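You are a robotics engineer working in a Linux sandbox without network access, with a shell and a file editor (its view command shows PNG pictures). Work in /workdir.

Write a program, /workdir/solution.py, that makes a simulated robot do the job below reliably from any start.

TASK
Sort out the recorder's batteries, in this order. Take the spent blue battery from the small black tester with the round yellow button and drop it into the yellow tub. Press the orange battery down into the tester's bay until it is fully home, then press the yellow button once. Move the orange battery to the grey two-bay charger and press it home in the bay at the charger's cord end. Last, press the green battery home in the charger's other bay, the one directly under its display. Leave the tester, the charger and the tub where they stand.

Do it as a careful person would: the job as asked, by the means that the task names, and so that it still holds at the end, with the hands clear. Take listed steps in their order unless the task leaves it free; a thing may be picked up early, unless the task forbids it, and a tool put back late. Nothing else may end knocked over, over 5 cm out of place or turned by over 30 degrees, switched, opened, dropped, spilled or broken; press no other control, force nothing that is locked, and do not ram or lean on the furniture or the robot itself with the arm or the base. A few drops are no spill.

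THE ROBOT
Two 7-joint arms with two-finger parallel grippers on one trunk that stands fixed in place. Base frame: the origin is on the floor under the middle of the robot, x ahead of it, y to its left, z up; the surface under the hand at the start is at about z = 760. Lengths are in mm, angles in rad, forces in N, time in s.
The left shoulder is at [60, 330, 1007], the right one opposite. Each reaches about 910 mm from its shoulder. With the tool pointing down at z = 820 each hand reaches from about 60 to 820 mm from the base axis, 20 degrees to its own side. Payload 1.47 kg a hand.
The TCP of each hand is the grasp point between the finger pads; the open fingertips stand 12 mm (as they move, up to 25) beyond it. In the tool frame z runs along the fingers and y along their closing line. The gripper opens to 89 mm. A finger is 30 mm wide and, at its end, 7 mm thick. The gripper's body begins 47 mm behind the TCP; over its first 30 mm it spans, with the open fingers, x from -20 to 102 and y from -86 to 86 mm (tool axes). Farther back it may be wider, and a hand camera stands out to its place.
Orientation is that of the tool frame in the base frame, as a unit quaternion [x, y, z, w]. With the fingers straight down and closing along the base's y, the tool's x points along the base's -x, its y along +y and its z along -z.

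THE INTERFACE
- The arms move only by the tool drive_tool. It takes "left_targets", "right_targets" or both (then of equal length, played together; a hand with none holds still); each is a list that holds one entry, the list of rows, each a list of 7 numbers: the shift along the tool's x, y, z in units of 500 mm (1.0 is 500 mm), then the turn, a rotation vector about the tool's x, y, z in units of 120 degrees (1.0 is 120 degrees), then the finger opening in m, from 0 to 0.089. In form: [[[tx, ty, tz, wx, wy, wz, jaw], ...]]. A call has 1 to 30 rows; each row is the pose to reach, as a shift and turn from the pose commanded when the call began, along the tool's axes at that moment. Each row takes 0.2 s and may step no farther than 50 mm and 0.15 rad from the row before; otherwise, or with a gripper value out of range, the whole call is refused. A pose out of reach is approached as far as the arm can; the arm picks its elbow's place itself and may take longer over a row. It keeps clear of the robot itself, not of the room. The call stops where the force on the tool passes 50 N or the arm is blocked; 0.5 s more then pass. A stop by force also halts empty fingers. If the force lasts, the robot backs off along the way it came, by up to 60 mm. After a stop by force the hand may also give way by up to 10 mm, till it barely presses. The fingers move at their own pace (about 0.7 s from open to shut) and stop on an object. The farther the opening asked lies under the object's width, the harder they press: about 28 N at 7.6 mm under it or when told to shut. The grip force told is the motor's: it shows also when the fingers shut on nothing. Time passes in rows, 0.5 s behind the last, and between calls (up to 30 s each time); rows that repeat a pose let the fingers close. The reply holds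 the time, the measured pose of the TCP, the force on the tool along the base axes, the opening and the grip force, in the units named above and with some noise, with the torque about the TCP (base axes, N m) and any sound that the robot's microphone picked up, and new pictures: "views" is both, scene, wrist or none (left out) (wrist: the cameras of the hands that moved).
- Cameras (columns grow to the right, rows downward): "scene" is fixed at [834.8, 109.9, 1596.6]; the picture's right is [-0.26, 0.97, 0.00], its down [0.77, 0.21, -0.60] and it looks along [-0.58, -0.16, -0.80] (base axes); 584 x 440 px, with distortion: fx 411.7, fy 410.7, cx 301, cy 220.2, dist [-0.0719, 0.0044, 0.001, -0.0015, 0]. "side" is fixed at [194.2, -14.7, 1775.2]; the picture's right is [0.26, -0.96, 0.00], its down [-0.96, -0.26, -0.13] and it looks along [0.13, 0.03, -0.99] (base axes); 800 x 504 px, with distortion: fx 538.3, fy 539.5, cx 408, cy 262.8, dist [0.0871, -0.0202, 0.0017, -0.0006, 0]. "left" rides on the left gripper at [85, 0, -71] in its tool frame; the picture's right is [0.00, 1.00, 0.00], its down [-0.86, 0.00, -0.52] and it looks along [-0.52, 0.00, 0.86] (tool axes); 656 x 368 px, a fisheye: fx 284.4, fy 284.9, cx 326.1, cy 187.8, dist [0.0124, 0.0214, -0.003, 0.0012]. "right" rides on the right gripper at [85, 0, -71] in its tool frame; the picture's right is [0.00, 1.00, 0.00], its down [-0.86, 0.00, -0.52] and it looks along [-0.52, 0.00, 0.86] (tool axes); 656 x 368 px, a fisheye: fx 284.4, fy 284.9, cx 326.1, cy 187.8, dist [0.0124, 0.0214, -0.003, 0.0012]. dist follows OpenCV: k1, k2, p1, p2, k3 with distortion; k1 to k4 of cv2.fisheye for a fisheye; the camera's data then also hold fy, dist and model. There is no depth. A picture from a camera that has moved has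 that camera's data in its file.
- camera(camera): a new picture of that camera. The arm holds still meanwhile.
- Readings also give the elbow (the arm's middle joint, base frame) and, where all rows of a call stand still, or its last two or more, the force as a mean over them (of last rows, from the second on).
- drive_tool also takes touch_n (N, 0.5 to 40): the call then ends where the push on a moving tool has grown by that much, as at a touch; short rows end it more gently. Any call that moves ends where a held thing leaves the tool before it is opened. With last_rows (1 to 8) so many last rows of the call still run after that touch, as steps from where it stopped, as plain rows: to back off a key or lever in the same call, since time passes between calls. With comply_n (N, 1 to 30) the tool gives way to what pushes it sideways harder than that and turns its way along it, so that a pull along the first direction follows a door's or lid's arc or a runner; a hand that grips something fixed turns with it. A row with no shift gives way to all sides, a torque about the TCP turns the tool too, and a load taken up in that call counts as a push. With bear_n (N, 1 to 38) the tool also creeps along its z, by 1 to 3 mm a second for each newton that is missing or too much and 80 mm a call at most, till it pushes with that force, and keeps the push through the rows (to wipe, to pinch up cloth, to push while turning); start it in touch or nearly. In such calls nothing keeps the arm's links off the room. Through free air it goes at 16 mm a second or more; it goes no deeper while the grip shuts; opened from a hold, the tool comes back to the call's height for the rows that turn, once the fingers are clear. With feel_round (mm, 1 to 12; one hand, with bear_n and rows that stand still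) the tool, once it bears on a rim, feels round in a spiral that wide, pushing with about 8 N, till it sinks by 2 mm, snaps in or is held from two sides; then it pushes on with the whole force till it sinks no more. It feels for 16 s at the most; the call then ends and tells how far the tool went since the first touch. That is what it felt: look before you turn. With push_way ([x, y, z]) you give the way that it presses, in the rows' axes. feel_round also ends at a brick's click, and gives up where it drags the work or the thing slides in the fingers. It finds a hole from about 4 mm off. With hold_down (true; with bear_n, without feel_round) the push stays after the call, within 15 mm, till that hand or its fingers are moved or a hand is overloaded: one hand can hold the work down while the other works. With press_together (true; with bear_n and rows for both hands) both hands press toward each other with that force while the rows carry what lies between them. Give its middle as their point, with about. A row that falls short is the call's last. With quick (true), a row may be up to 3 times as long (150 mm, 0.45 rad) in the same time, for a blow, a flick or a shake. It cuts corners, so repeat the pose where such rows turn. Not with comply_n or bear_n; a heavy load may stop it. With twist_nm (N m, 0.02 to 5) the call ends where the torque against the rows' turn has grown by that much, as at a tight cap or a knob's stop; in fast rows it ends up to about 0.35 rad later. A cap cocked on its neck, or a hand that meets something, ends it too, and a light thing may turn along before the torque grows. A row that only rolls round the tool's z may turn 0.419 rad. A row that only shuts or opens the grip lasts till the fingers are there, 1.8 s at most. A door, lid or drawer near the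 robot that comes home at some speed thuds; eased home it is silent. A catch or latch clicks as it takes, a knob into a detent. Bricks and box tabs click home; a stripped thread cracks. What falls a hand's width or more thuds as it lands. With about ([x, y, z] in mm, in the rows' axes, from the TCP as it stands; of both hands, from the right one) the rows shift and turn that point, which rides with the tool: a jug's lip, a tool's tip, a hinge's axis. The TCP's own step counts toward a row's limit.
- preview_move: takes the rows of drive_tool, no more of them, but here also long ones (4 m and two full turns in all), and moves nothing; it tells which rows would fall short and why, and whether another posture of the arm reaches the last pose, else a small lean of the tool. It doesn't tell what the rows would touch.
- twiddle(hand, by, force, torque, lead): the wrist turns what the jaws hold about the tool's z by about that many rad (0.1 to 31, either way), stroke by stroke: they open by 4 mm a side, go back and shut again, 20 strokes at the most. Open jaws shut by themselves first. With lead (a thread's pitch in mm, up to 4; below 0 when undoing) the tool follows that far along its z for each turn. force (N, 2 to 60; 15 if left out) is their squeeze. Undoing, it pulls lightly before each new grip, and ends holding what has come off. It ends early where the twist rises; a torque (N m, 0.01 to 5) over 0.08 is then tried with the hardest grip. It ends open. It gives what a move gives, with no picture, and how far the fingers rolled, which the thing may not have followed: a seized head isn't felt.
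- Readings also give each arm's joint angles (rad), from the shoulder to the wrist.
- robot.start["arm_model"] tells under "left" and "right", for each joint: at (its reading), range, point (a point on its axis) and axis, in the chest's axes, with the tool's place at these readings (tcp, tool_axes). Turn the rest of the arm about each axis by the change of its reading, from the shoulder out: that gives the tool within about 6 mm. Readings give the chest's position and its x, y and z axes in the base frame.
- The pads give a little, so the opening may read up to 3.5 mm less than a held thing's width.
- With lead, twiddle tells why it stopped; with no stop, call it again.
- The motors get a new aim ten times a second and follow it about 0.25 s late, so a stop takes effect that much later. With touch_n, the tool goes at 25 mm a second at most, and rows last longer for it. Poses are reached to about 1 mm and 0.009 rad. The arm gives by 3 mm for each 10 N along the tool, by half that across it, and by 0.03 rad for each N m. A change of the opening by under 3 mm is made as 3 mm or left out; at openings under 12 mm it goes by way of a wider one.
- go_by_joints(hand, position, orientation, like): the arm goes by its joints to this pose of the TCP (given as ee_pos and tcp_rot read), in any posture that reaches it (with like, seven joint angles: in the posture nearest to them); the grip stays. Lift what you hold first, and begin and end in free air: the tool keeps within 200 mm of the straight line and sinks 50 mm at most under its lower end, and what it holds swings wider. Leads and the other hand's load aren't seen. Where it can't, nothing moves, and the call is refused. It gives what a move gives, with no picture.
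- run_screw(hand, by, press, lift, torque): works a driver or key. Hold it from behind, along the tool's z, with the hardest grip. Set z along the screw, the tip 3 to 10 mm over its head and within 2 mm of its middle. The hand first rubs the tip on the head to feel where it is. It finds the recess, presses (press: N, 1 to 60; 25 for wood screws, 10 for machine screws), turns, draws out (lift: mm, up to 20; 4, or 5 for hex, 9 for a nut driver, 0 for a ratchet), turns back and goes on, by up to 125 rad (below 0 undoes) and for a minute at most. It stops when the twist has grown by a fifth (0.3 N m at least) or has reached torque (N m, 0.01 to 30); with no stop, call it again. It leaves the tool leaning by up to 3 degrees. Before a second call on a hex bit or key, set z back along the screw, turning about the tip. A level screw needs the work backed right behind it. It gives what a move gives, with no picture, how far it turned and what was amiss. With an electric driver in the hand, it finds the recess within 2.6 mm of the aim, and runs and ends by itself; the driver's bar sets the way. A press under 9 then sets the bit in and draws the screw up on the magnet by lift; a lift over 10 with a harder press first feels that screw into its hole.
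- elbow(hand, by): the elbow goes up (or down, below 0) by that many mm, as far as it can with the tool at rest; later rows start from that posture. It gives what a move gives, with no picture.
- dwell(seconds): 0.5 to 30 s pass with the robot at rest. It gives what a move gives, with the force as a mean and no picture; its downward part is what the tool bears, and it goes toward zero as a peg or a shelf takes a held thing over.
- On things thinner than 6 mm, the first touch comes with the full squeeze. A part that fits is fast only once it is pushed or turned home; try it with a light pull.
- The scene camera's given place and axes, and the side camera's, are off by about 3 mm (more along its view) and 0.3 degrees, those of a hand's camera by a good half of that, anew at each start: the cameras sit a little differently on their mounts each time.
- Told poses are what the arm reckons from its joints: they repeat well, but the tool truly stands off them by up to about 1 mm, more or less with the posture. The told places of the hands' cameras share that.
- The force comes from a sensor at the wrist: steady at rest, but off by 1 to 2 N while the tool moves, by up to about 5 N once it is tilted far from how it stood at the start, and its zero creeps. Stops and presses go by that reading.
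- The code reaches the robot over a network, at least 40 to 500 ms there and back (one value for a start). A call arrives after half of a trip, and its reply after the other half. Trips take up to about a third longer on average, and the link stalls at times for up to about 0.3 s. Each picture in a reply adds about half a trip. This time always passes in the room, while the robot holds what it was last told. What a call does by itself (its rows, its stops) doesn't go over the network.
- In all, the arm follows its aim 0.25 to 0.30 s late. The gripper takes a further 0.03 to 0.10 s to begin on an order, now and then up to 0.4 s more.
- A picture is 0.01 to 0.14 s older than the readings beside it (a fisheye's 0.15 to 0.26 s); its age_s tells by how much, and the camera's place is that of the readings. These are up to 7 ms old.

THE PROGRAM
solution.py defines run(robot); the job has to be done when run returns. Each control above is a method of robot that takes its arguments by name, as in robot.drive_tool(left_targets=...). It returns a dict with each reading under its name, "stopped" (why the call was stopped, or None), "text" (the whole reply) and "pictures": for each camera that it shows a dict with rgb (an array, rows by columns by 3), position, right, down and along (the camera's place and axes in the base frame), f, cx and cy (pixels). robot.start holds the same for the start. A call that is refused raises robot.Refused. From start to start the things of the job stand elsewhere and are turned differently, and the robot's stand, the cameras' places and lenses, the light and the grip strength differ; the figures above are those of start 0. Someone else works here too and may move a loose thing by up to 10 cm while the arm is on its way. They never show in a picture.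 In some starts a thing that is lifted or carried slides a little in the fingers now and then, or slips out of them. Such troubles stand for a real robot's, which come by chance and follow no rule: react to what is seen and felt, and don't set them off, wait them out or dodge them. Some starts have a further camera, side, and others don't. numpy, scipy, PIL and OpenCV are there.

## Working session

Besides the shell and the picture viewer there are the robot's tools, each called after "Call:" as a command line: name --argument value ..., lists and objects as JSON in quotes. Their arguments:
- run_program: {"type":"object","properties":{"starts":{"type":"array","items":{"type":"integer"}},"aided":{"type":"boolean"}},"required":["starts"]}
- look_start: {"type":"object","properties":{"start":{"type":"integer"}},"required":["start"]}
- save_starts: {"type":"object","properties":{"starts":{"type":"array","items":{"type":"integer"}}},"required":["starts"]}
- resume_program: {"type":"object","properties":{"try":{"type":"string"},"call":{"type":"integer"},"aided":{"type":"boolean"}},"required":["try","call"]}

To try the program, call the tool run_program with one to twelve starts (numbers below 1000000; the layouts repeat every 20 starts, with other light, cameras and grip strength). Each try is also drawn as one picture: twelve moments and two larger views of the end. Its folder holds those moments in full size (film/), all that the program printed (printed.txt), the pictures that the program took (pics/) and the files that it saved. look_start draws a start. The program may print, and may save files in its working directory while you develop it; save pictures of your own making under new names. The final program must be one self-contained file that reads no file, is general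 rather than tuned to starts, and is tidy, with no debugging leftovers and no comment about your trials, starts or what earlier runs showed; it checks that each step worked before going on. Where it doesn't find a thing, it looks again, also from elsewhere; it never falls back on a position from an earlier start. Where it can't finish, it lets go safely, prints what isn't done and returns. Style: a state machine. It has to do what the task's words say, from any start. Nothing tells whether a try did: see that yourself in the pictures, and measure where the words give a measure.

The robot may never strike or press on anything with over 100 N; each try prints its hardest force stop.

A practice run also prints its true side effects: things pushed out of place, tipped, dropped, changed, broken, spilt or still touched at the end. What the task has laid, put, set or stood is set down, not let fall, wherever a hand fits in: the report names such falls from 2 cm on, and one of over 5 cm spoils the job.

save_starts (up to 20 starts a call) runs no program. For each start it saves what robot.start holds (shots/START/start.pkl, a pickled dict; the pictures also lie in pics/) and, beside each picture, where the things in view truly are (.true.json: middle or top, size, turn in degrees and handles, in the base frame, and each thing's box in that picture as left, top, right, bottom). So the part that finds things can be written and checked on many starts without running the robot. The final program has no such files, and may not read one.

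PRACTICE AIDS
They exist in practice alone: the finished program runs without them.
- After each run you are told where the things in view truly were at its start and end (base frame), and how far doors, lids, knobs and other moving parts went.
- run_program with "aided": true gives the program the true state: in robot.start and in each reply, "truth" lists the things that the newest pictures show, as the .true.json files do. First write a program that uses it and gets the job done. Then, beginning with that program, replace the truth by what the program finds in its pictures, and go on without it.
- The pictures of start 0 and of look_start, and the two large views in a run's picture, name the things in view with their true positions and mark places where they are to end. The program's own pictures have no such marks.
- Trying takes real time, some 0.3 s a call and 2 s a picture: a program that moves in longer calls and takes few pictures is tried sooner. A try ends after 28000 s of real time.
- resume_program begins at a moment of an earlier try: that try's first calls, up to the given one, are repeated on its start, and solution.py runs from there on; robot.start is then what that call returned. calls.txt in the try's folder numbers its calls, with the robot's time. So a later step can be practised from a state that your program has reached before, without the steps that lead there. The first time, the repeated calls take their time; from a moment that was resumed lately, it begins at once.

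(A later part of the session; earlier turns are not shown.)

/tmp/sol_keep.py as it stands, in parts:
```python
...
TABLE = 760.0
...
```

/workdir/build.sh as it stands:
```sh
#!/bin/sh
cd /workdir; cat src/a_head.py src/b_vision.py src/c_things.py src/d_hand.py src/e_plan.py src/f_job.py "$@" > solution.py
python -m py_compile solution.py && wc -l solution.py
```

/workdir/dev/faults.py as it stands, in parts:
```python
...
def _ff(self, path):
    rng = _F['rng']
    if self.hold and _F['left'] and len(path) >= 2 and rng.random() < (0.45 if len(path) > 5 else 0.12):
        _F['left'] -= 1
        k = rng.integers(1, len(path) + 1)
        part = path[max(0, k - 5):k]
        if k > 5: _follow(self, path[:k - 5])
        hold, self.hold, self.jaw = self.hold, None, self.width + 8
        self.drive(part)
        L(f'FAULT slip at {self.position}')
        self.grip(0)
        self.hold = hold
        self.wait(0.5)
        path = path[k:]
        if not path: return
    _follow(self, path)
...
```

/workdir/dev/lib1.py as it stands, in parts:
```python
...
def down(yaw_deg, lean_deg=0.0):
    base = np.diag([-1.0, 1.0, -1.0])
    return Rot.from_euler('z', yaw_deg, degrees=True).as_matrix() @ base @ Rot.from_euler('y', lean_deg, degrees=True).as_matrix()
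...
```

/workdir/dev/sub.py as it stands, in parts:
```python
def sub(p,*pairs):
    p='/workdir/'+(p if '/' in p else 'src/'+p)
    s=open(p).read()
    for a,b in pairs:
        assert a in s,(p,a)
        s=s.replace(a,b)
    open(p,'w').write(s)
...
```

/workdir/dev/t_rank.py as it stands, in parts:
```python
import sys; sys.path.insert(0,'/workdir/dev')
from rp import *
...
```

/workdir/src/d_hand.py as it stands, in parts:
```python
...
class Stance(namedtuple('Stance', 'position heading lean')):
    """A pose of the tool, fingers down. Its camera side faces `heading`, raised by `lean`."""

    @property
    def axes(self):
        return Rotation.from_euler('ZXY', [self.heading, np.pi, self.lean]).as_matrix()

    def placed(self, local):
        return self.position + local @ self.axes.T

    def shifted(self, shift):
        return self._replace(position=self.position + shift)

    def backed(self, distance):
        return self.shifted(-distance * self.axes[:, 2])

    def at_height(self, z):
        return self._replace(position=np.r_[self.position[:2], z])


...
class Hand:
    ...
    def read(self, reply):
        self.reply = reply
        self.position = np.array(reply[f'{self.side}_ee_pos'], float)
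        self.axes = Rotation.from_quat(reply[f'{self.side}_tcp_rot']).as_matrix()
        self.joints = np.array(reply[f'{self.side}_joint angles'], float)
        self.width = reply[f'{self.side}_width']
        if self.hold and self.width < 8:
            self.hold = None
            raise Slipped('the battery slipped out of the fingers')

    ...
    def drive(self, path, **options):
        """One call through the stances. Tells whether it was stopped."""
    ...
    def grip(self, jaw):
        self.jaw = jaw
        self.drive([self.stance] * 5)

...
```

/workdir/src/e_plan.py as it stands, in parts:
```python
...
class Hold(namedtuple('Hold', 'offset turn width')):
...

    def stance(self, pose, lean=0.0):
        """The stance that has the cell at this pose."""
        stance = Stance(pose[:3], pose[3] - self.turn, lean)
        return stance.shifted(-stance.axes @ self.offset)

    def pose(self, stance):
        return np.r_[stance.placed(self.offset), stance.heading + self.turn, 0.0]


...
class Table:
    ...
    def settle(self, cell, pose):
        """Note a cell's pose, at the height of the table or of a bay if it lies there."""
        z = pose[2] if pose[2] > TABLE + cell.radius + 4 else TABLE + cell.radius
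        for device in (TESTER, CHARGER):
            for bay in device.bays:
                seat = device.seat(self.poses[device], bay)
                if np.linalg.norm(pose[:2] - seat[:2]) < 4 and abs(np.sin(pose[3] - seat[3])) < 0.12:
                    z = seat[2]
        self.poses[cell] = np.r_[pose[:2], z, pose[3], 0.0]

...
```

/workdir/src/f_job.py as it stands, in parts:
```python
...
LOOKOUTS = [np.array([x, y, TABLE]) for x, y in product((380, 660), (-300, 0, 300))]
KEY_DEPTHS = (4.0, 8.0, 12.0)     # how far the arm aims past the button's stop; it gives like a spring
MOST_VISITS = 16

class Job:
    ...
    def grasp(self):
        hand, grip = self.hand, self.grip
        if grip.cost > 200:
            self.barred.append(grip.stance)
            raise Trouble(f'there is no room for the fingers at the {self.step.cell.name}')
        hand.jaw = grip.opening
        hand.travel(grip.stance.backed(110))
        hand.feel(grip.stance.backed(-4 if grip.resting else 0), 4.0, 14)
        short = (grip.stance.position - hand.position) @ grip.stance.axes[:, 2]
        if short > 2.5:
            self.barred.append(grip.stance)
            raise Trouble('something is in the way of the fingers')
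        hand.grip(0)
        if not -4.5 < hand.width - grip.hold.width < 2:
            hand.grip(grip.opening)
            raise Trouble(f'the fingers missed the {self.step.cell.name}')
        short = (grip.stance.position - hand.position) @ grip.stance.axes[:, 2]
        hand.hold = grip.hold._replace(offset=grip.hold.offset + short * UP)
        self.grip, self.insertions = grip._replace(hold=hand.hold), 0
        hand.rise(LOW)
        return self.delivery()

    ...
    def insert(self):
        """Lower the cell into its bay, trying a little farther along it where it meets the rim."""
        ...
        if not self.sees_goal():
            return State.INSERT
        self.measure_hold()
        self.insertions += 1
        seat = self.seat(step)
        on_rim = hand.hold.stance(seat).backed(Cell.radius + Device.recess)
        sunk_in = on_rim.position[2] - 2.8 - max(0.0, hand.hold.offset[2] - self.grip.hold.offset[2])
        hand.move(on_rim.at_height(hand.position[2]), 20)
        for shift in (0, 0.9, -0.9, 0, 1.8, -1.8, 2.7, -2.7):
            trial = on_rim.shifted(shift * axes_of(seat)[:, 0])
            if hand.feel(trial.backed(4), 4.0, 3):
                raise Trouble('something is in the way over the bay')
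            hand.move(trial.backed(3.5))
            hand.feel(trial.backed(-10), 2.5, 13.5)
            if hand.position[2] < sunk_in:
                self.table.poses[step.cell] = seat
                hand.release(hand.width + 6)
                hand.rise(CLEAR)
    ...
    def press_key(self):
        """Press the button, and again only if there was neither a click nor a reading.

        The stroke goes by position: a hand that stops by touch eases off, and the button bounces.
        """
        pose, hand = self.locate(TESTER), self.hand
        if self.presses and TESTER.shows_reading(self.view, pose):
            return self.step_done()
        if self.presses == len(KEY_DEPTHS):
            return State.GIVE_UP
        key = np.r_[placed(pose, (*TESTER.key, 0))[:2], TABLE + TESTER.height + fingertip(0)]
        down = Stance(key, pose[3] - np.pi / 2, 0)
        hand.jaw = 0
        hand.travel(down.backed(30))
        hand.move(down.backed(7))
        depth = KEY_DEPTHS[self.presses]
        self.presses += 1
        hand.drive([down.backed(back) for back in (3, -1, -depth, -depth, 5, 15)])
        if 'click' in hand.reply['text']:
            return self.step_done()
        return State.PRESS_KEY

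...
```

```bash
cd /workdir; cat runs/023_start61/printed.txt; grep -n "FAULT" runs/023_start61/log.txt; n=$(grep -n "force" runs/023_start61/log.txt | grep -i "50" | head -1 | cut -d: -f1); sed -n "$((n-28)),$((n+4))p" runs/023_start61/log.txt | cut -c1-230; cat src/c_things.py
```

```text
DROP: the battery slipped out of the fingers
DROP: the battery slipped out of the fingers
GRASP: the fingers missed the orange battery
The job is done.
97:FAULT slip at [ 413.9 -160.8  880.2]
131:FAULT slip at [ 423.8 -164.2  864.5]
203:FAULT rim release [-0.1  5.7  0. ]
   r 3 zmax 835 to [ 422.2 -221.7  835. ] h-41 l0.00 err [-0.3  0.3  0.6] w50.5 q [-0.3  0.6  0.9]  
   r 8 zmax 835 to [ 518.6 -183.9  835. ] h1 l0.00 err [ 0.3 -0.2 -0.7] w50.5 q [-0.3  0.6  0.5]  
   r 7 zmax 814 to [ 518.6 -183.9  806.2] h1 l0.00 err [ 0.5 -0.3  2.9] w50.5 q [-0.3  0.6  0.5] {'touch_n': 3} 
FAULT rim release [-0.1  5.7  0. ]
   r 5 zmax 809 to [ 519.1 -184.2  809.1] h1 l0.00 err [ 0.1 -0.1  0. ] w56.5 q [-0.3  0.6  0.5]  
   r 5 zmax 905 to [ 518.6 -184.3  905. ] h1 l0.01 err [-0.4  0.5 -0.4] w56.5 q [-0.3  0.7  0.4]  
== find_cell t=217 right todo=4
   r 4 zmax 905 to [ 458.7 -211.5  905. ] h20 l0.25 err [-0.  -0.6  0.3] w56.5 q [-0.3  0.6 -0.3]  
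   look
   see orange battery 110.0 0.4s [ 520.1 -185.4  779.2] 91.3 s1.25 u1.00; [ 520.1 -185.5  777. ] 91.6 s1.25 u0.92;
   see tub 110.0 0.0s [ 324.1 -134.   843.8] -4.0 s0.05 u0.32;
   see tester 110.0 0.2s [ 540.6 -189.6  780.1] 90.4 s1.17 u1.00; [ 540.6 -189.6  780.2] 90.4 s1.17 u1.00;
   see charger 110.0 0.4s [465.4 -50.2 786. ] 94.2 s1.21 u1.00; [465.4 -50.3 786.1] 94.2 s1.21 u1.00;
   see blue battery 110.0 0.2s [ 520.1 -185.3  779.4] 91.2 s-4.85 u0.92;
   see green battery 110.0 0.4s [436.2 -74.7 767.4] 3.7 s0.13 u0.57; [ 556.7 -210.4  766.9] 33.1 s0.20 u0.27;
== aim t=220 right todo=4
   grip cost 7.3 [ 520.1 -185.4  803.6] turn 90 lean 0 off [ 0.   0.  24.5] open 62 rest True direct True 0.2s
   r 4 zmax 914 to [ 520.1 -185.4  913.6] h1 l0.00 err [ 0.2  0.6 -0.1] w56.5 q [-0.3  0.7  0.4]  
   look
   see tub 110.0 0.0s [ 325.5 -133.9  844.8] -4.0 s0.77 u0.45;
   see tester 110.0 0.2s [ 540.  -189.5  780.7] 90.5 s1.22 u1.00; [ 540.  -189.5  780.8] 90.5 s1.22 u1.00;
   see charger 110.0 0.3s [464.3 -49.8 785.2] 94.3 s1.22 u0.91; [464.4 -49.9 785.2] 94.3 s1.22 u0.91;
   fit orange battery [ 519.9 -184.9  784.6] [90.9 10.9] u1.00 like 1.29
== aim t=225 right todo=4
   grip cost 0.0 [ 519.9 -184.9  805.4] turn 90 lean 0 off [ 0.   0.  20.8] open 62 rest False direct True 0.2s
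== grasp t=225 right todo=4
   r 1 zmax 915 to [ 519.9 -184.9  915.4] h1 l0.00 err [-0.   0.1 -0. ] w62.5 q [-0.3  0.7  0.4]  
   r 15 zmax 891 to [ 519.9 -184.9  805.4] h1 l0.00 err [-1.   0.3  0.5] w62.5 q [-0.3  0.6  0.5] {'touch_n': 4.0} 
   r 5 zmax 806 to [ 518.9 -184.6  805.9] h1 l0.00 err [4.3 2.1 7.3] w16.0 q [-0.3  0.6  0.5]  stopped in row 1 (right hand): the force on the tool passed its limit at 50 N (the reading
   r 5 zmax 813 to [ 523.2 -182.5  813.2] h1 l0.01 err [ 0.2 -0.1 -0.3] w61.5 q [-0.3  0.6  0.5]  
== recover t=237 right todo=4
   r 5 zmax 905 to [ 522.7 -182.6  905. ] h1 l0.01 err [-0.3 -0.3  1.1] w61.5 q [-0.4  0.7  0.4]  
== find_cell t=240 right todo=4


# ---------------------------------------------------------------- the things of the job

class Thing:
    """What the search and the fit need to know of a thing.

    `parts` are patches whose colours `score` judges; `anchor` lies on one of the `seeds`.
    `outline` holds the edge pieces that `measure` looks for. The search tries the heights
    in `levels`, and a sighting counts if its score and support reach `sure`.
    """
    symmetry, anchor = 360, (0.0, 0.0)

    def plain(self, view, point):
        return view.rgb

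    def seeds(self, plan):
        return pale_spots(plan)

    def parallax(self, pose, view):
        return np.zeros(5)

    def edges(self, pose, view):
        middle, along, across = np.moveaxis(np.array(self.outline), 1, 0)
        turn = axes_of(pose).T
        return Edges(placed(pose, middle), along @ turn, across @ turn)


class Tub(Thing):
    """A round yellow tub. Its pose is that of its rim."""
    name, height, radius, symmetry = 'tub', 85.0, 50.5, 10
    levels, sure, spread = (TABLE + height,), (0.45, 0.5), (8, 8, 1.0, 1e-4, 1e-4)
    outline = disc_edges(0, 0, radius, 0, 24)
    parts = [piece[:1] for ring in (25, 44, 55) for piece in disc_edges(0, 0, ring, 0, 24)]

    @staticmethod
    def yellow(colours):
        return np.clip((tone(colours) @ [-2.2, 1.0] - 0.3) / 0.3, 0, 1)

    def seeds(self, plan):
        return cv2.blur(np.nan_to_num(self.yellow(plan)), (41, 41)) > 0.7

    def score(self, colours):
        yellow = np.nan_to_num(self.yellow(colours), nan=0.3)
        return 1.6 * (yellow[:48].mean(0) - 0.6 * yellow[48:].mean(0) - 0.25)

    def measure(self, view, edges, reach):
        offsets = np.arange(-1.5 * reach, 1.5 * reach + 0.01, 0.25)
        return peaks(-slopes(view, edges, offsets) @ [0.0, 1.0, -1.0], offsets, 4.0)

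    def top(self, pose, u, v, margin):
        return TABLE + self.height * (np.hypot(u, v) < self.radius + 1.5 * margin)

    def shows_blue(self, view, pose):
        """Whether something much bluer than the tub lies on its floor."""
        floor = patch(-36, 36, -36, 36, 1.0)
        floor = floor[np.linalg.norm(floor, axis=1) < 36] + np.r_[pose[:2], TABLE + 12]
        red, _, blue = view.sample(floor[None], cv2.blur(view.rgb, (3, 3)))[0].T
        return np.sum(blue > 0.55 * red + 1) > 120


class Device(Thing):
    """A flat box with a pale display and battery bays. Its pose is that of its top face."""
    spread, recess = (5, 5, 2.5, 0.15, 1e-4), 2.45

    def plain(self, view, point):
        """The picture without the display's lettering."""
        size = max(2, round(4.5 / view.grain(point)))
        return grey_closing(view.rgb, (size, size, 1))

    def measure(self, view, edges, reach):
        offsets = np.arange(-reach, reach + 0.01, 0.15)
        return peaks(-slopes(view, edges, offsets)[..., :2].mean(2), offsets, 2.0)

    def top(self, pose, u, v, margin):
        return TABLE + self.height * (np.maximum(abs(u) - self.half[0], abs(v) - self.half[1]) < margin)

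    def seat(self, pose, bay):
        """The pose of a cell that is home in this bay."""
        return np.r_[placed(pose, (0, self.bays[bay], 0))[:2], TABLE + self.height - self.recess, pose[3], 0]


class Tester(Device):
    name, height, half = 'tester', 20.8, (36.0, 37.5)
    levels, sure, bays = (TABLE + height,), (0.6, 0.75), {'bay': 21.2}
    display, key, anchor = (-30.4, 6.1, -17.45, -1.05), (21.0, -9.25), (-12.0, -9.0)
    outline = box_edges(*display) + disc_edges(*key, 7.6, 1.0, 4)
    parts = [patch(-28, -14, -15, -3, 4), patch(-10, 4, -15, -3, 4), patch(17, 25, -13, -5, 4),
             patch(-28, -4, 3, 9, 6), patch(4, 28, 3, 9, 6), patch(-28, -4, -22, -22, 6),
             patch(4, 28, -22, -22, 6), patch(9.7, 9.7, -15, -3, 4)]

    def score(self, colours):
        light = colours[..., 1]
        screen, key, case = light[:2].min(0), colours[2], light[3:].max(0)
        yellow = tone(key - colours[:2].mean(0))
        return grade([(screen - case) / 0.5, (key[:, 1] - case) / 0.4,
                      (yellow[:, 1] - 2 * np.abs(yellow[:, 0] - 0.3)) / 0.5,
                      (0.45 - np.linalg.norm(tone(colours[3:].mean(0)) - WHITE, axis=1)) / 0.2,
                      (0.55 - np.linalg.norm(tone(colours[:2].mean(0)) - WHITE, axis=1)) / 0.2])

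    def top(self, pose, u, v, margin):
        """The button counts as tall, so that the fingers keep off it."""
        button = np.hypot(u - self.key[0], v - self.key[1]) < 8 + margin
        return super().top(pose, u, v, margin) + 8 * button

    def shows_reading(self, view, pose):
        light = view.sample(placed(pose, patch(-28, 4, -15, -3.5, 0.7))[None])[0, :, 1]
        return np.percentile(light, 8) < 0.65 * np.percentile(light, 80)


class Charger(Device):
    name, height, half = 'charger', 27.0, (37.5, 52.5)
    levels, sure, bays = (TABLE + height,), (0.5, 0.53), {'cord bay': 27.8, 'display bay': 5.75}
    display, anchor = (-20.1, 20.1, -32.3, -14.1), (0.0, -23.0)
    outline = box_edges(*display) + [piece for v in bays.values()
                                     for piece in box_edges(-25.6, 25.6, v - 7.7, v + 7.7, False)]
    parts = [patch(-18, -2, -30, -16, 4), patch(2, 18, -30, -16, 4),
             patch(-29, -24, -30, -16, 5), patch(24, 29, -30, -16, 5),
             patch(-24, 24, -38, -38, 6), patch(-24, 24, -8, -8, 6),
             patch(-24, 24, 16.8, 16.8, 6), patch(-28, 28, 42, 42, 7),
             patch(-22, 14, 1, 11, 5), patch(-22, 14, 23, 33, 5)]

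    def score(self, colours):
        light = colours[..., 1]
        case, rib = colours[2:8], colours[6]
        grey = np.linalg.norm(tone(case) - WHITE, axis=2)
        bays = np.linalg.norm(colours[8:] - rib, axis=2)
        return grade([(light[:2].min(0) - light[2:6].max(0)) / 0.25,
                      (0.4 - np.sort(grey, axis=0)[-2]) / 0.2, (0.6 - grey.max(0)) / 0.2,
                      (0.9 - np.ptp(light[2:8], axis=0)) / 0.4, bays.min(0) / 0.25,
                      (1.25 - light[:2].mean(0) + light[2:6].mean(0)) / 0.3])


class Cell(Thing):
    """An AA cell: a coloured sleeve with a white cap at its plus end."""
    length, radius = 50.3, 7.15
    levels, sure = (TABLE + 8, TABLE + 26), (0.6, 0.7)
    slices, cap_from, cap_to, anchor = (-19.0, -8.0, 3.0, 10.0, 19.5), 15.4, 23.7, (19.5, 0.0)
    spread = (5, 5, 4, 0.15, 1e-4)
    stretches = ((-22, -11), (-10, 1), (2, 12), (17.5, 21.5))
    parts = ([patch(*stretch, -4.5, 4.5, 3) for stretch in stretches]
             + [patch(*stretch, v, v, 3) for stretch in stretches for v in (-11.5, 11.5)]
             + [patch(29, 29, -5, 5), patch(-29.5, -29.5, -5, 5)])

    def __init__(self, name, hue):
        self.name = name
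        self.hue = np.array([np.cos(np.radians(hue)), np.sin(np.radians(hue))])

    def parallax(self, pose, view):
        """How far the cell truly lies along its axis from where its top side makes it seem."""
        u, sight = axes_of(pose)[:, 0], view.position - pose[:3]
        return np.r_[u * 0.85 * self.radius * (sight @ u) / np.linalg.norm(np.cross(u, sight)), 0, 0]

    def score(self, colours):
        sleeve, cap = colours[:3], colours[3]
        tint = tone(sleeve - cap)
        pure = tint @ self.hue - 2.5 * np.abs(tint @ [-self.hue[1], self.hue[0]])
        shine = (sleeve.mean(0) - cap).max(1)
        rise = sleeve[[0, 0, 1, 1, 2, 2, 0]] - colours[[4, 5, 6, 7, 8, 9, 13]]
        flanks = np.maximum(rise.max(2), tone(rise) @ self.hue)
        return grade([pure.min(0) / 0.25,
                      ((tone(sleeve) - WHITE) @ self.hue).min(0) / 0.2,
                      (shine + 0.75) / 0.3, (0.4 - shine) / 0.25,
                      (0.55 - np.linalg.norm(tone(cap) - WHITE, axis=1)) / 0.25,
                      second_least(cap[:, 2] - colours[10:13, :, 2]) / 0.5,
                      second_least(flanks[:6]) / 0.4, flanks[6] / 0.35,
                      (0.7 - np.ptp(sleeve.max(2), axis=0)) / 0.4])

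    def edges(self, pose, view):
        """First slices of the axis, each with a flank to either side; then the cross edges."""
        u = axes_of(pose)[:, 0]
        side = unit(np.cross(u, view.position - pose[:3]))
        front = np.cross(side, u)
        pieces = [(at * u, 4 * u, side) for at in self.slices]
        for at, way in ((self.cap_from, -u), (self.cap_to, u), (-self.length / 2, -u)):
            pieces += [(at * u + self.radius * (0.87 * front + lateral * side), 2 * side, way)
                       for lateral in (-0.5, 0.5)]
        middle, along, across = np.moveaxis(np.array(pieces), 1, 0)
        return Edges(pose[:3] + middle, along, across)

    def measure(self, view, edges, reach):
        count, step = len(self.slices), self.radius / 40
        inner = int(reach / step)
        offsets = step * np.arange(-inner - 40, inner + 41)
        slope = slopes(view, edges, offsets, streak=3.5)
        strength = np.linalg.norm(slope, axis=2) + 1e-6
        flanks = 2 / (1 / strength[:count, :-80] + 1 / strength[:count, 80:])
        cap = -slope[count:-2, 40:-40, 0 if self.hue[1] < -0.5 else 2]
        return peaks(np.vstack([flanks, cap, strength[-2:, 40:-40]]), offsets[40:-40], 3.0)

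    def top(self, pose, u, v, margin):
        inside = np.maximum(abs(u) - self.length / 2, abs(v) - self.radius) < margin - 3
        return np.where(inside, pose[2] + self.radius, TABLE)


TESTER, CHARGER, TUB = Tester(), Charger(), Tub()
BLUE, ORANGE, GREEN = Cell('blue battery', -119), Cell('orange battery', 60), Cell('green battery', 176)
```

```bash
cd /workdir; cat > /tmp/e.py <<'EOF'
import sys; sys.path.insert(0,'/workdir/dev')
from sub import *
sub('f_job.py',
("""KEY_DEPTHS = (4.0, 8.0, 12.0)     # how far the arm aims past the button's stop; it gives like a spring
""","""KEY_DEPTHS = (3.0, 6.0, 9.0)    # how far the arm aims past the button's stop; it gives like a spring
BAY_SHIFTS = (0, 0.9, -0.9, 0.3, -0.3, 1.6, -1.6, 0, 2.4, -2.4)
"""),
("""        for shift in (0, 0.9, -0.9, 0, 1.8, -1.8, 2.7, -2.7):
""","""        for shift in BAY_SHIFTS:
"""),
("""        The stroke goes by position: a hand that stops by touch eases off, and the button bounces.
""","""        The stroke is slow and goes by position, without a stop by touch, lest the button bounce.
"""),
("""        hand.drive([down.backed(back) for back in (3, -1, -depth, -depth, 5, 15)])
""","""        hand.drive([down.backed(back) for back in (*np.arange(3.5, -depth - 0.1, -0.5), 4, 15)])
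"""),
("""        hand.grip(0)
        if not -4.5""","""        hand.grip(grip.hold.squeeze)
        if not -4.5"""),
)
sub('d_hand.py',
("""        if self.hold and self.width < 8:
""","""        if self.hold and self.width < self.hold.width - 5:
"""))
sub('e_plan.py',
("""    def stance(self, pose, lean=0.0):
""","""    @property
    def squeeze(self):
        \"\"\"The opening to ask for: a full grip, but no farther, as the tips sink when they close.\"\"\"
        return self.width - 11 if self.width > 25 else 0.0

    def stance(self, pose, lean=0.0):
"""),
("""        \"\"\"Note a cell's pose, at the height of the table or of a bay if it lies there.\"\"\"
        z = pose[2] if pose[2] > TABLE + cell.radius + 4 else TABLE + cell.radius
""","""        \"\"\"Note a cell as level with its lower end, or with the table or a bay if it lies there.\"\"\"
        z = pose[2] - cell.length / 2 * abs(np.sin(pose[4]))
        z = z - 1 if z > TABLE + cell.radius + 4 else TABLE + cell.radius
"""))
EOF
python /tmp/e.py; sed -i 's/        self.grip(0)/        self.grip(hold.squeeze)/' dev/faults.py; ./build.sh dev/debug.py dev/faults.py; cat st.sh; cat src/b_vision.py
```

```text
1460 solution.py
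#!/bin/sh
# state sequences with the usual stretches abbreviated
for d in "$@"; do echo "${d#runs/}: $(grep '^== ' $d/log.txt | awk '{printf "%s ", $2}' | sed 's/begin_step/|/g; s/find_cell/find/g; s/press_/p_/g; s/calibrate/cal/g; s/aim aim aim /aim aim /g; s/straighten survey cal cal cal |/S|/; s/ find aim aim grasp drop check_tub /T/; s/ find aim aim grasp insert find p_home /I/g; s/ p_key /K/; s/ final_check/F/') $(grep 'mount' $d/log.txt | awk '{printf "%s ", $NF}') clicks $(grep -o 'click' $d/log.txt | wc -l) ins $(grep -c ^INS $d/log.txt) $(grep -o 'FAULT no side' $d/log.txt)"; done


# ---------------------------------------------------------------- geometry

def wrap(angle):
    return (angle + np.pi) % (2 * np.pi) - np.pi


def unit(vector):
    return vector / np.linalg.norm(vector, axis=-1, keepdims=True)


def axes_of(pose):
    return Rotation.from_euler('ZY', [pose[3], -pose[4]]).as_matrix()


def placed(pose, local):
    return pose[:3] + np.asarray(local, float) @ axes_of(pose).T


def patch(u0, u1, v0, v1, pitch=3.0):
    """Points that cover a rectangle of a thing's top face."""
    us = np.linspace(u0, u1, int((u1 - u0) / pitch) + 1)
    vs = np.linspace(v0, v1, int((v1 - v0) / pitch) + 1)
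    return np.array([(u, v, 0.0) for u in us for v in vs])


# ---------------------------------------------------------------- pictures

class View:
    """A picture and its camera. `mount` is the camera's error on its mount: shift, turn."""

    def __init__(self, picture, mount=None):
        self.rgb = np.asarray(picture['rgb'], np.float32)
        mount = np.zeros(6) if mount is None else mount
        axes = Rotation.from_matrix([picture['right'], picture['down'], picture['along']])
        self.position = picture['position'] + mount[:3] @ axes.as_matrix()
        self.axes = (Rotation.from_rotvec(-mount[3:]) * axes).as_matrix()
        self.focal = np.array([picture['f'], picture.get('fy', picture['f'])])
        self.centre = np.array([picture['cx'], picture['cy']])
        self.dist = np.r_[picture.get('dist', []), np.zeros(5)]
        self.fisheye = picture.get('model') == 'fisheye'

    def project(self, points):
        x, y, z = np.moveaxis((points - self.position) @ self.axes.T, -1, 0)
        k, radius = self.dist, np.maximum(np.hypot(x, y), 1e-9)
        angle = np.arctan2(radius, z)
        if self.fisheye:
            a2 = angle ** 2
            scale = angle * (1 + a2 * (k[0] + a2 * (k[1] + a2 * (k[2] + a2 * k[3])))) / radius
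            x, y = x * scale, y * scale
        else:
            x, y = x / np.maximum(z, 1.0), y / np.maximum(z, 1.0)
            r2 = x * x + y * y
            scale = 1 + r2 * (k[0] + r2 * (k[1] + r2 * k[4]))
            x, y = (x * scale + 2 * k[2] * x * y + k[3] * (r2 + 2 * x * x),
                    y * scale + 2 * k[3] * x * y + k[2] * (r2 + 2 * y * y))
        pixels = np.stack([x, y], -1) * self.focal + self.centre
        pixels[angle > (1.1 if self.fisheye else 0.85)] = -100.0
        return pixels

    def sample(self, points, image=None):
        """The colours at these points; NaN where they lie outside the picture."""
        image = self.rgb if image is None else image
        pixels = self.project(points).astype(np.float32).reshape(-1, points.shape[-2], 2)
        values = cv2.remap(image, pixels, None, cv2.INTER_LINEAR,
                           borderMode=cv2.BORDER_CONSTANT, borderValue=(np.nan,) * 4)
        return values.reshape(points.shape[:-1] + image.shape[2:])

    def grain(self, point):
        """The width of a pixel at this point."""
        return np.linalg.norm(point - self.position) / self.focal[0]


# ---------------------------------------------------------------- fitting outlines

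Edges = namedtuple('Edges', 'middle along across')


def box_edges(u0, u1, v0, v1, bright=True, w=0.0):
    """Short pieces of a rectangle's outline; `across` points from bright to dark."""
    sign, pieces = (1.0 if bright else -1.0), []
    for low, high, sides, axis in ((u0, u1, (v0, v1), 0), (v0, v1, (u0, u1), 1)):
        count = max(1, round((high - low - 4) / 8))
        half = (high - low - 4) / count / 2
        for side, outward in zip(sides, (-1.0, 1.0)):
            for at in low + 2 + half * (2 * np.arange(count) + 1):
                piece = np.zeros((3, 3))
                piece[0, [axis, 1 - axis, 2]] = at, side, w
                piece[1, axis], piece[2, 1 - axis] = half, outward * sign
                pieces.append(piece)
    return pieces


def disc_edges(u, v, radius, w, count):
    """Short pieces of a bright disc's outline."""
    angles = np.arange(count) * 2 * np.pi / count
    return [np.array([(u + radius * c, v + radius * s, w), (-1.5 * s, 1.5 * c, 0), (c, s, 0)])
            for c, s in zip(np.cos(angles), np.sin(angles))]


def profiles(view, edges, offsets):
    """The mean colour of each edge piece when it is shifted across by these offsets."""
    spread = np.linspace(-1, 1, 9)[None, :, None, None] * edges.along[:, None, None]
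    shift = offsets[None, None, :, None] * edges.across[:, None, None]
    return view.sample(edges.middle[:, None, None] + spread + shift).mean(1)


def slopes(view, edges, offsets, streak=0.0):
    """How fast the colour changes across each edge piece, leaving out bright streaks."""
    step = offsets[1] - offsets[0]
    colours = profiles(view, edges, offsets)
    colours = np.minimum(colours, grey_opening(colours, (1, int(streak / step) | 1, 1)))
    blur = 0.7 * view.grain(edges.middle[0]) / step
    return gaussian_filter1d(colours, blur, axis=1, order=1, mode='nearest') / step


def peaks(response, offsets, least):
    """Where each row peaks, and whether that peak is strong and lies inside the row."""
    whole = np.isfinite(response).all(1)
    response = np.nan_to_num(response)
    rows, best = np.arange(len(response)), response.argmax(1)
    inner = np.clip(best, 1, len(offsets) - 2)
    left, top, right = (response[rows, inner + k] for k in (-1, 0, 1))
    shift = 0.5 * (left - right) / np.minimum(left - 2 * top + right, -1e-9)
    good = whole & (best == inner) & (top > least)
    return offsets[inner] + np.where(good, shift, 0.0) * (offsets[1] - offsets[0]), good


Fit = namedtuple('Fit', 'pose support')


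def fit(thing, views, pose, spread, reaches):
    """Fit a thing's outline to its edges in the views, starting from `pose`.

    `spread` tells how far the pose may stray: along u, v and w, in yaw and in pitch.
    `support` is the share of the outline that is seen where it belongs, in the poorest view;
    the edges along u count as much as those across it, however few these are.
    """
    prior, nudge = pose, np.array([0.01, 0.01, 0.01, 1e-4, 1e-4])
    stiffness = np.diag(np.array(spread, float) ** -2)
    stiffness[:3, :3] = axes_of(pose) @ stiffness[:3, :3] @ axes_of(pose).T
    for reach in reaches:
        marks, goods = [], []
        for view in views:
            edges = thing.edges(pose, view)
            shift, good = thing.measure(view, edges, max(reach, 2 * view.grain(pose[:3])))
            seen = edges.middle + shift[:, None] * edges.across
            way = view.project(seen + edges.along) - view.project(seen - edges.along) + 1e-9
            local = (edges.middle - pose[:3]) @ axes_of(pose)
            marks.append((view, local, view.project(seen), unit(way[:, ::-1] * [1, -1])))
            goods.append(good)
        good = np.concatenate(goods)

        def misfit(trial):
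            return np.concatenate([((view.project(placed(trial, local)) - pixels) * normals).sum(1)
                                   for view, local, pixels, normals in marks])

        for tolerance in (3.0, 1.5, 0.8, 0.5, 0.5):
            error = misfit(pose)
            change = np.stack([misfit(pose + step) - error for step in np.diag(nudge)], 1) / nudge
            weight = good / (1 + (error / tolerance) ** 2) ** 2 / 0.3 ** 2
            pose = pose - np.linalg.solve(change.T @ (weight[:, None] * change) + stiffness,
                                          change.T @ (weight * error) + stiffness @ (pose - prior))
    close = (good & (np.abs(misfit(pose)) < 0.9)).reshape(len(views), -1)
    lengthwise = np.abs(edges.across @ axes_of(pose)[:, 0]) < 0.7
    support = (close[:, lengthwise].mean(1) + close[:, ~lengthwise].mean(1)) / 2
    return Fit(pose, support.min())


def mount_from(views, points, z):
    """A camera's error on its mount, from where one point at height z seemed in its views.

    Also gives the largest disagreement that is left between the views.
    """
    rows = []
    for view, point in zip(views, points):
        lever = np.cross(view.axes @ (point - view.position), np.eye(3)).T
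        rows.append(np.hstack([-view.axes.T, view.axes.T @ lever, np.eye(3, 2)]))
    rows, seemed = np.vstack(rows), (np.array(points) - z * UP).ravel()
    stiffness = np.diag(np.r_[[0.5 / 1.7] * 3, [0.5 / 0.003] * 3, 0, 0] ** 2)
    unknowns = np.linalg.solve(rows.T @ rows + stiffness, rows.T @ seemed)
    return unknowns[:6], np.abs(rows @ unknowns - seemed).max()


# ---------------------------------------------------------------- searching pictures

class Sighting(namedtuple('Sighting', 'pose score support')):
    @property
    def merit(self):
        return min(self.score, 0.8) / 0.8 * self.support


WHITE = np.array([0.13, 0.2])


def tone(colour):
    """Red against green and yellow against blue, of a logarithmic colour."""
    red, green, blue = np.moveaxis(colour, -1, 0)
    return np.stack([red - green, (red + green) / 2 - blue], -1)


def second_least(values):
    return np.sort(values, axis=0)[1]


def grade(margins):
    """One score for several margins, each of which is 1 when it is plainly met."""
    margins = np.nan_to_num(np.array(margins), nan=-1.0)
    return np.minimum(margins.min(0), 1.0) + 0.1 * np.minimum(margins, 4.0).mean(0)


def pale_spots(plan):
    """Where a plan shows a small, pale, nearly white patch."""
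    pale = np.nan_to_num(plan[..., 2], nan=3.0)
    spot = cv2.GaussianBlur(pale, (0, 0), 2) - cv2.GaussianBlur(pale, (0, 0), 14)
    return ((spot > 0.22) & (spot > 0.6 * cv2.dilate(spot, np.ones((7, 7))))
            & (np.linalg.norm(tone(plan) - WHITE, axis=2) < 0.65))


def search(thing, view, z, centre, half):
    """The likeliest poses of a thing at height z, within a square round `centre`."""
    step, half = 1.5, half + 70
    span = np.arange(-half, half + step, step)
    corner = np.asarray(centre[:2]) - half
    xs, ys = np.meshgrid(centre[0] + span, centre[1] + span, indexing='ij')
    image = thing.plain(view, np.r_[centre[:2], z])
    plan = np.log(view.sample(np.stack([xs, ys, np.full_like(xs, z)], -1), image) + 8)
    steep = np.hypot(xs - view.position[0], ys - view.position[1]) < 1.2 * (view.position[2] - z)
    seeds = corner + 2 * step * np.argwhere((thing.seeds(plan) & steep)[::2, ::2])[:30000]
    if not len(seeds):
        return []
    points = np.vstack(thing.parts)[:, :2] - thing.anchor
    share = np.repeat(np.eye(len(thing.parts), dtype=np.float32),
                      [len(part) for part in thing.parts], 1)
    share /= share.sum(1, keepdims=True)

    def turned(offsets, yaw):
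        return offsets @ np.array([[np.cos(yaw), np.sin(yaw)], [-np.sin(yaw), np.cos(yaw)]])

    def best_yaw(anchors, yaws):
        scores = []
        for yaw in yaws:
            at = (anchors - corner + turned(points, yaw)[:, None]) / step
            colours = cv2.remap(plan, at[..., ::-1].astype(np.float32), None, cv2.INTER_LINEAR,
                                borderMode=cv2.BORDER_REPLICATE)
            scores.append(thing.score(np.tensordot(share, colours, 1)))
        return np.max(scores, 0), yaws[np.argmax(scores, 0)]

    scores, yaws = best_yaw(seeds, np.radians(np.arange(0, thing.symmetry, 10)))
    near, found = np.mgrid[-2:2.1:1, -2:2.1:1].reshape(2, -1).T, []
    while len(found) < 6 and scores.max() > 0.1:
        top = scores.argmax()
        fine, fine_yaws = best_yaw(seeds[top] + near, yaws[top] + np.radians(np.arange(-8, 9, 2)))
        k = fine.argmax()
        middle = seeds[top] + near[k] - turned(np.array(thing.anchor), fine_yaws[k])
        found.append(np.r_[middle, z, wrap(fine_yaws[k]), 0.0])
        scores[np.linalg.norm(seeds - seeds[top], axis=1) < 15] = -1.0
    return found


def likeness(thing, view, pose):
    """How well the picture's colours agree with a thing at this pose; from 1 on, fully."""
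    seeming, image = pose - thing.parallax(pose, view), thing.plain(view, pose[:3])
    colours = [np.log(view.sample(placed(seeming, part)[None], image)[0] + 8).mean(0)
               for part in thing.parts]
    return thing.score(np.array(colours)[:, None])[0]


def sightings(thing, view, centre, half, guesses=()):
    """The searched and the guessed poses with their outlines fitted, the best first."""
    searched = [pose + thing.parallax(pose, view)
                for z in thing.levels for pose in search(thing, view, z, centre, half)]
    found = []
    for pose in [*guesses, *searched]:
        fitted = fit(thing, [view], pose, thing.spread, (4, 2.5, 1.5))
        found.append(Sighting(fitted.pose, likeness(thing, view, fitted.pose), fitted.support))
    return sorted(found, key=lambda seen: -seen.merit)
```

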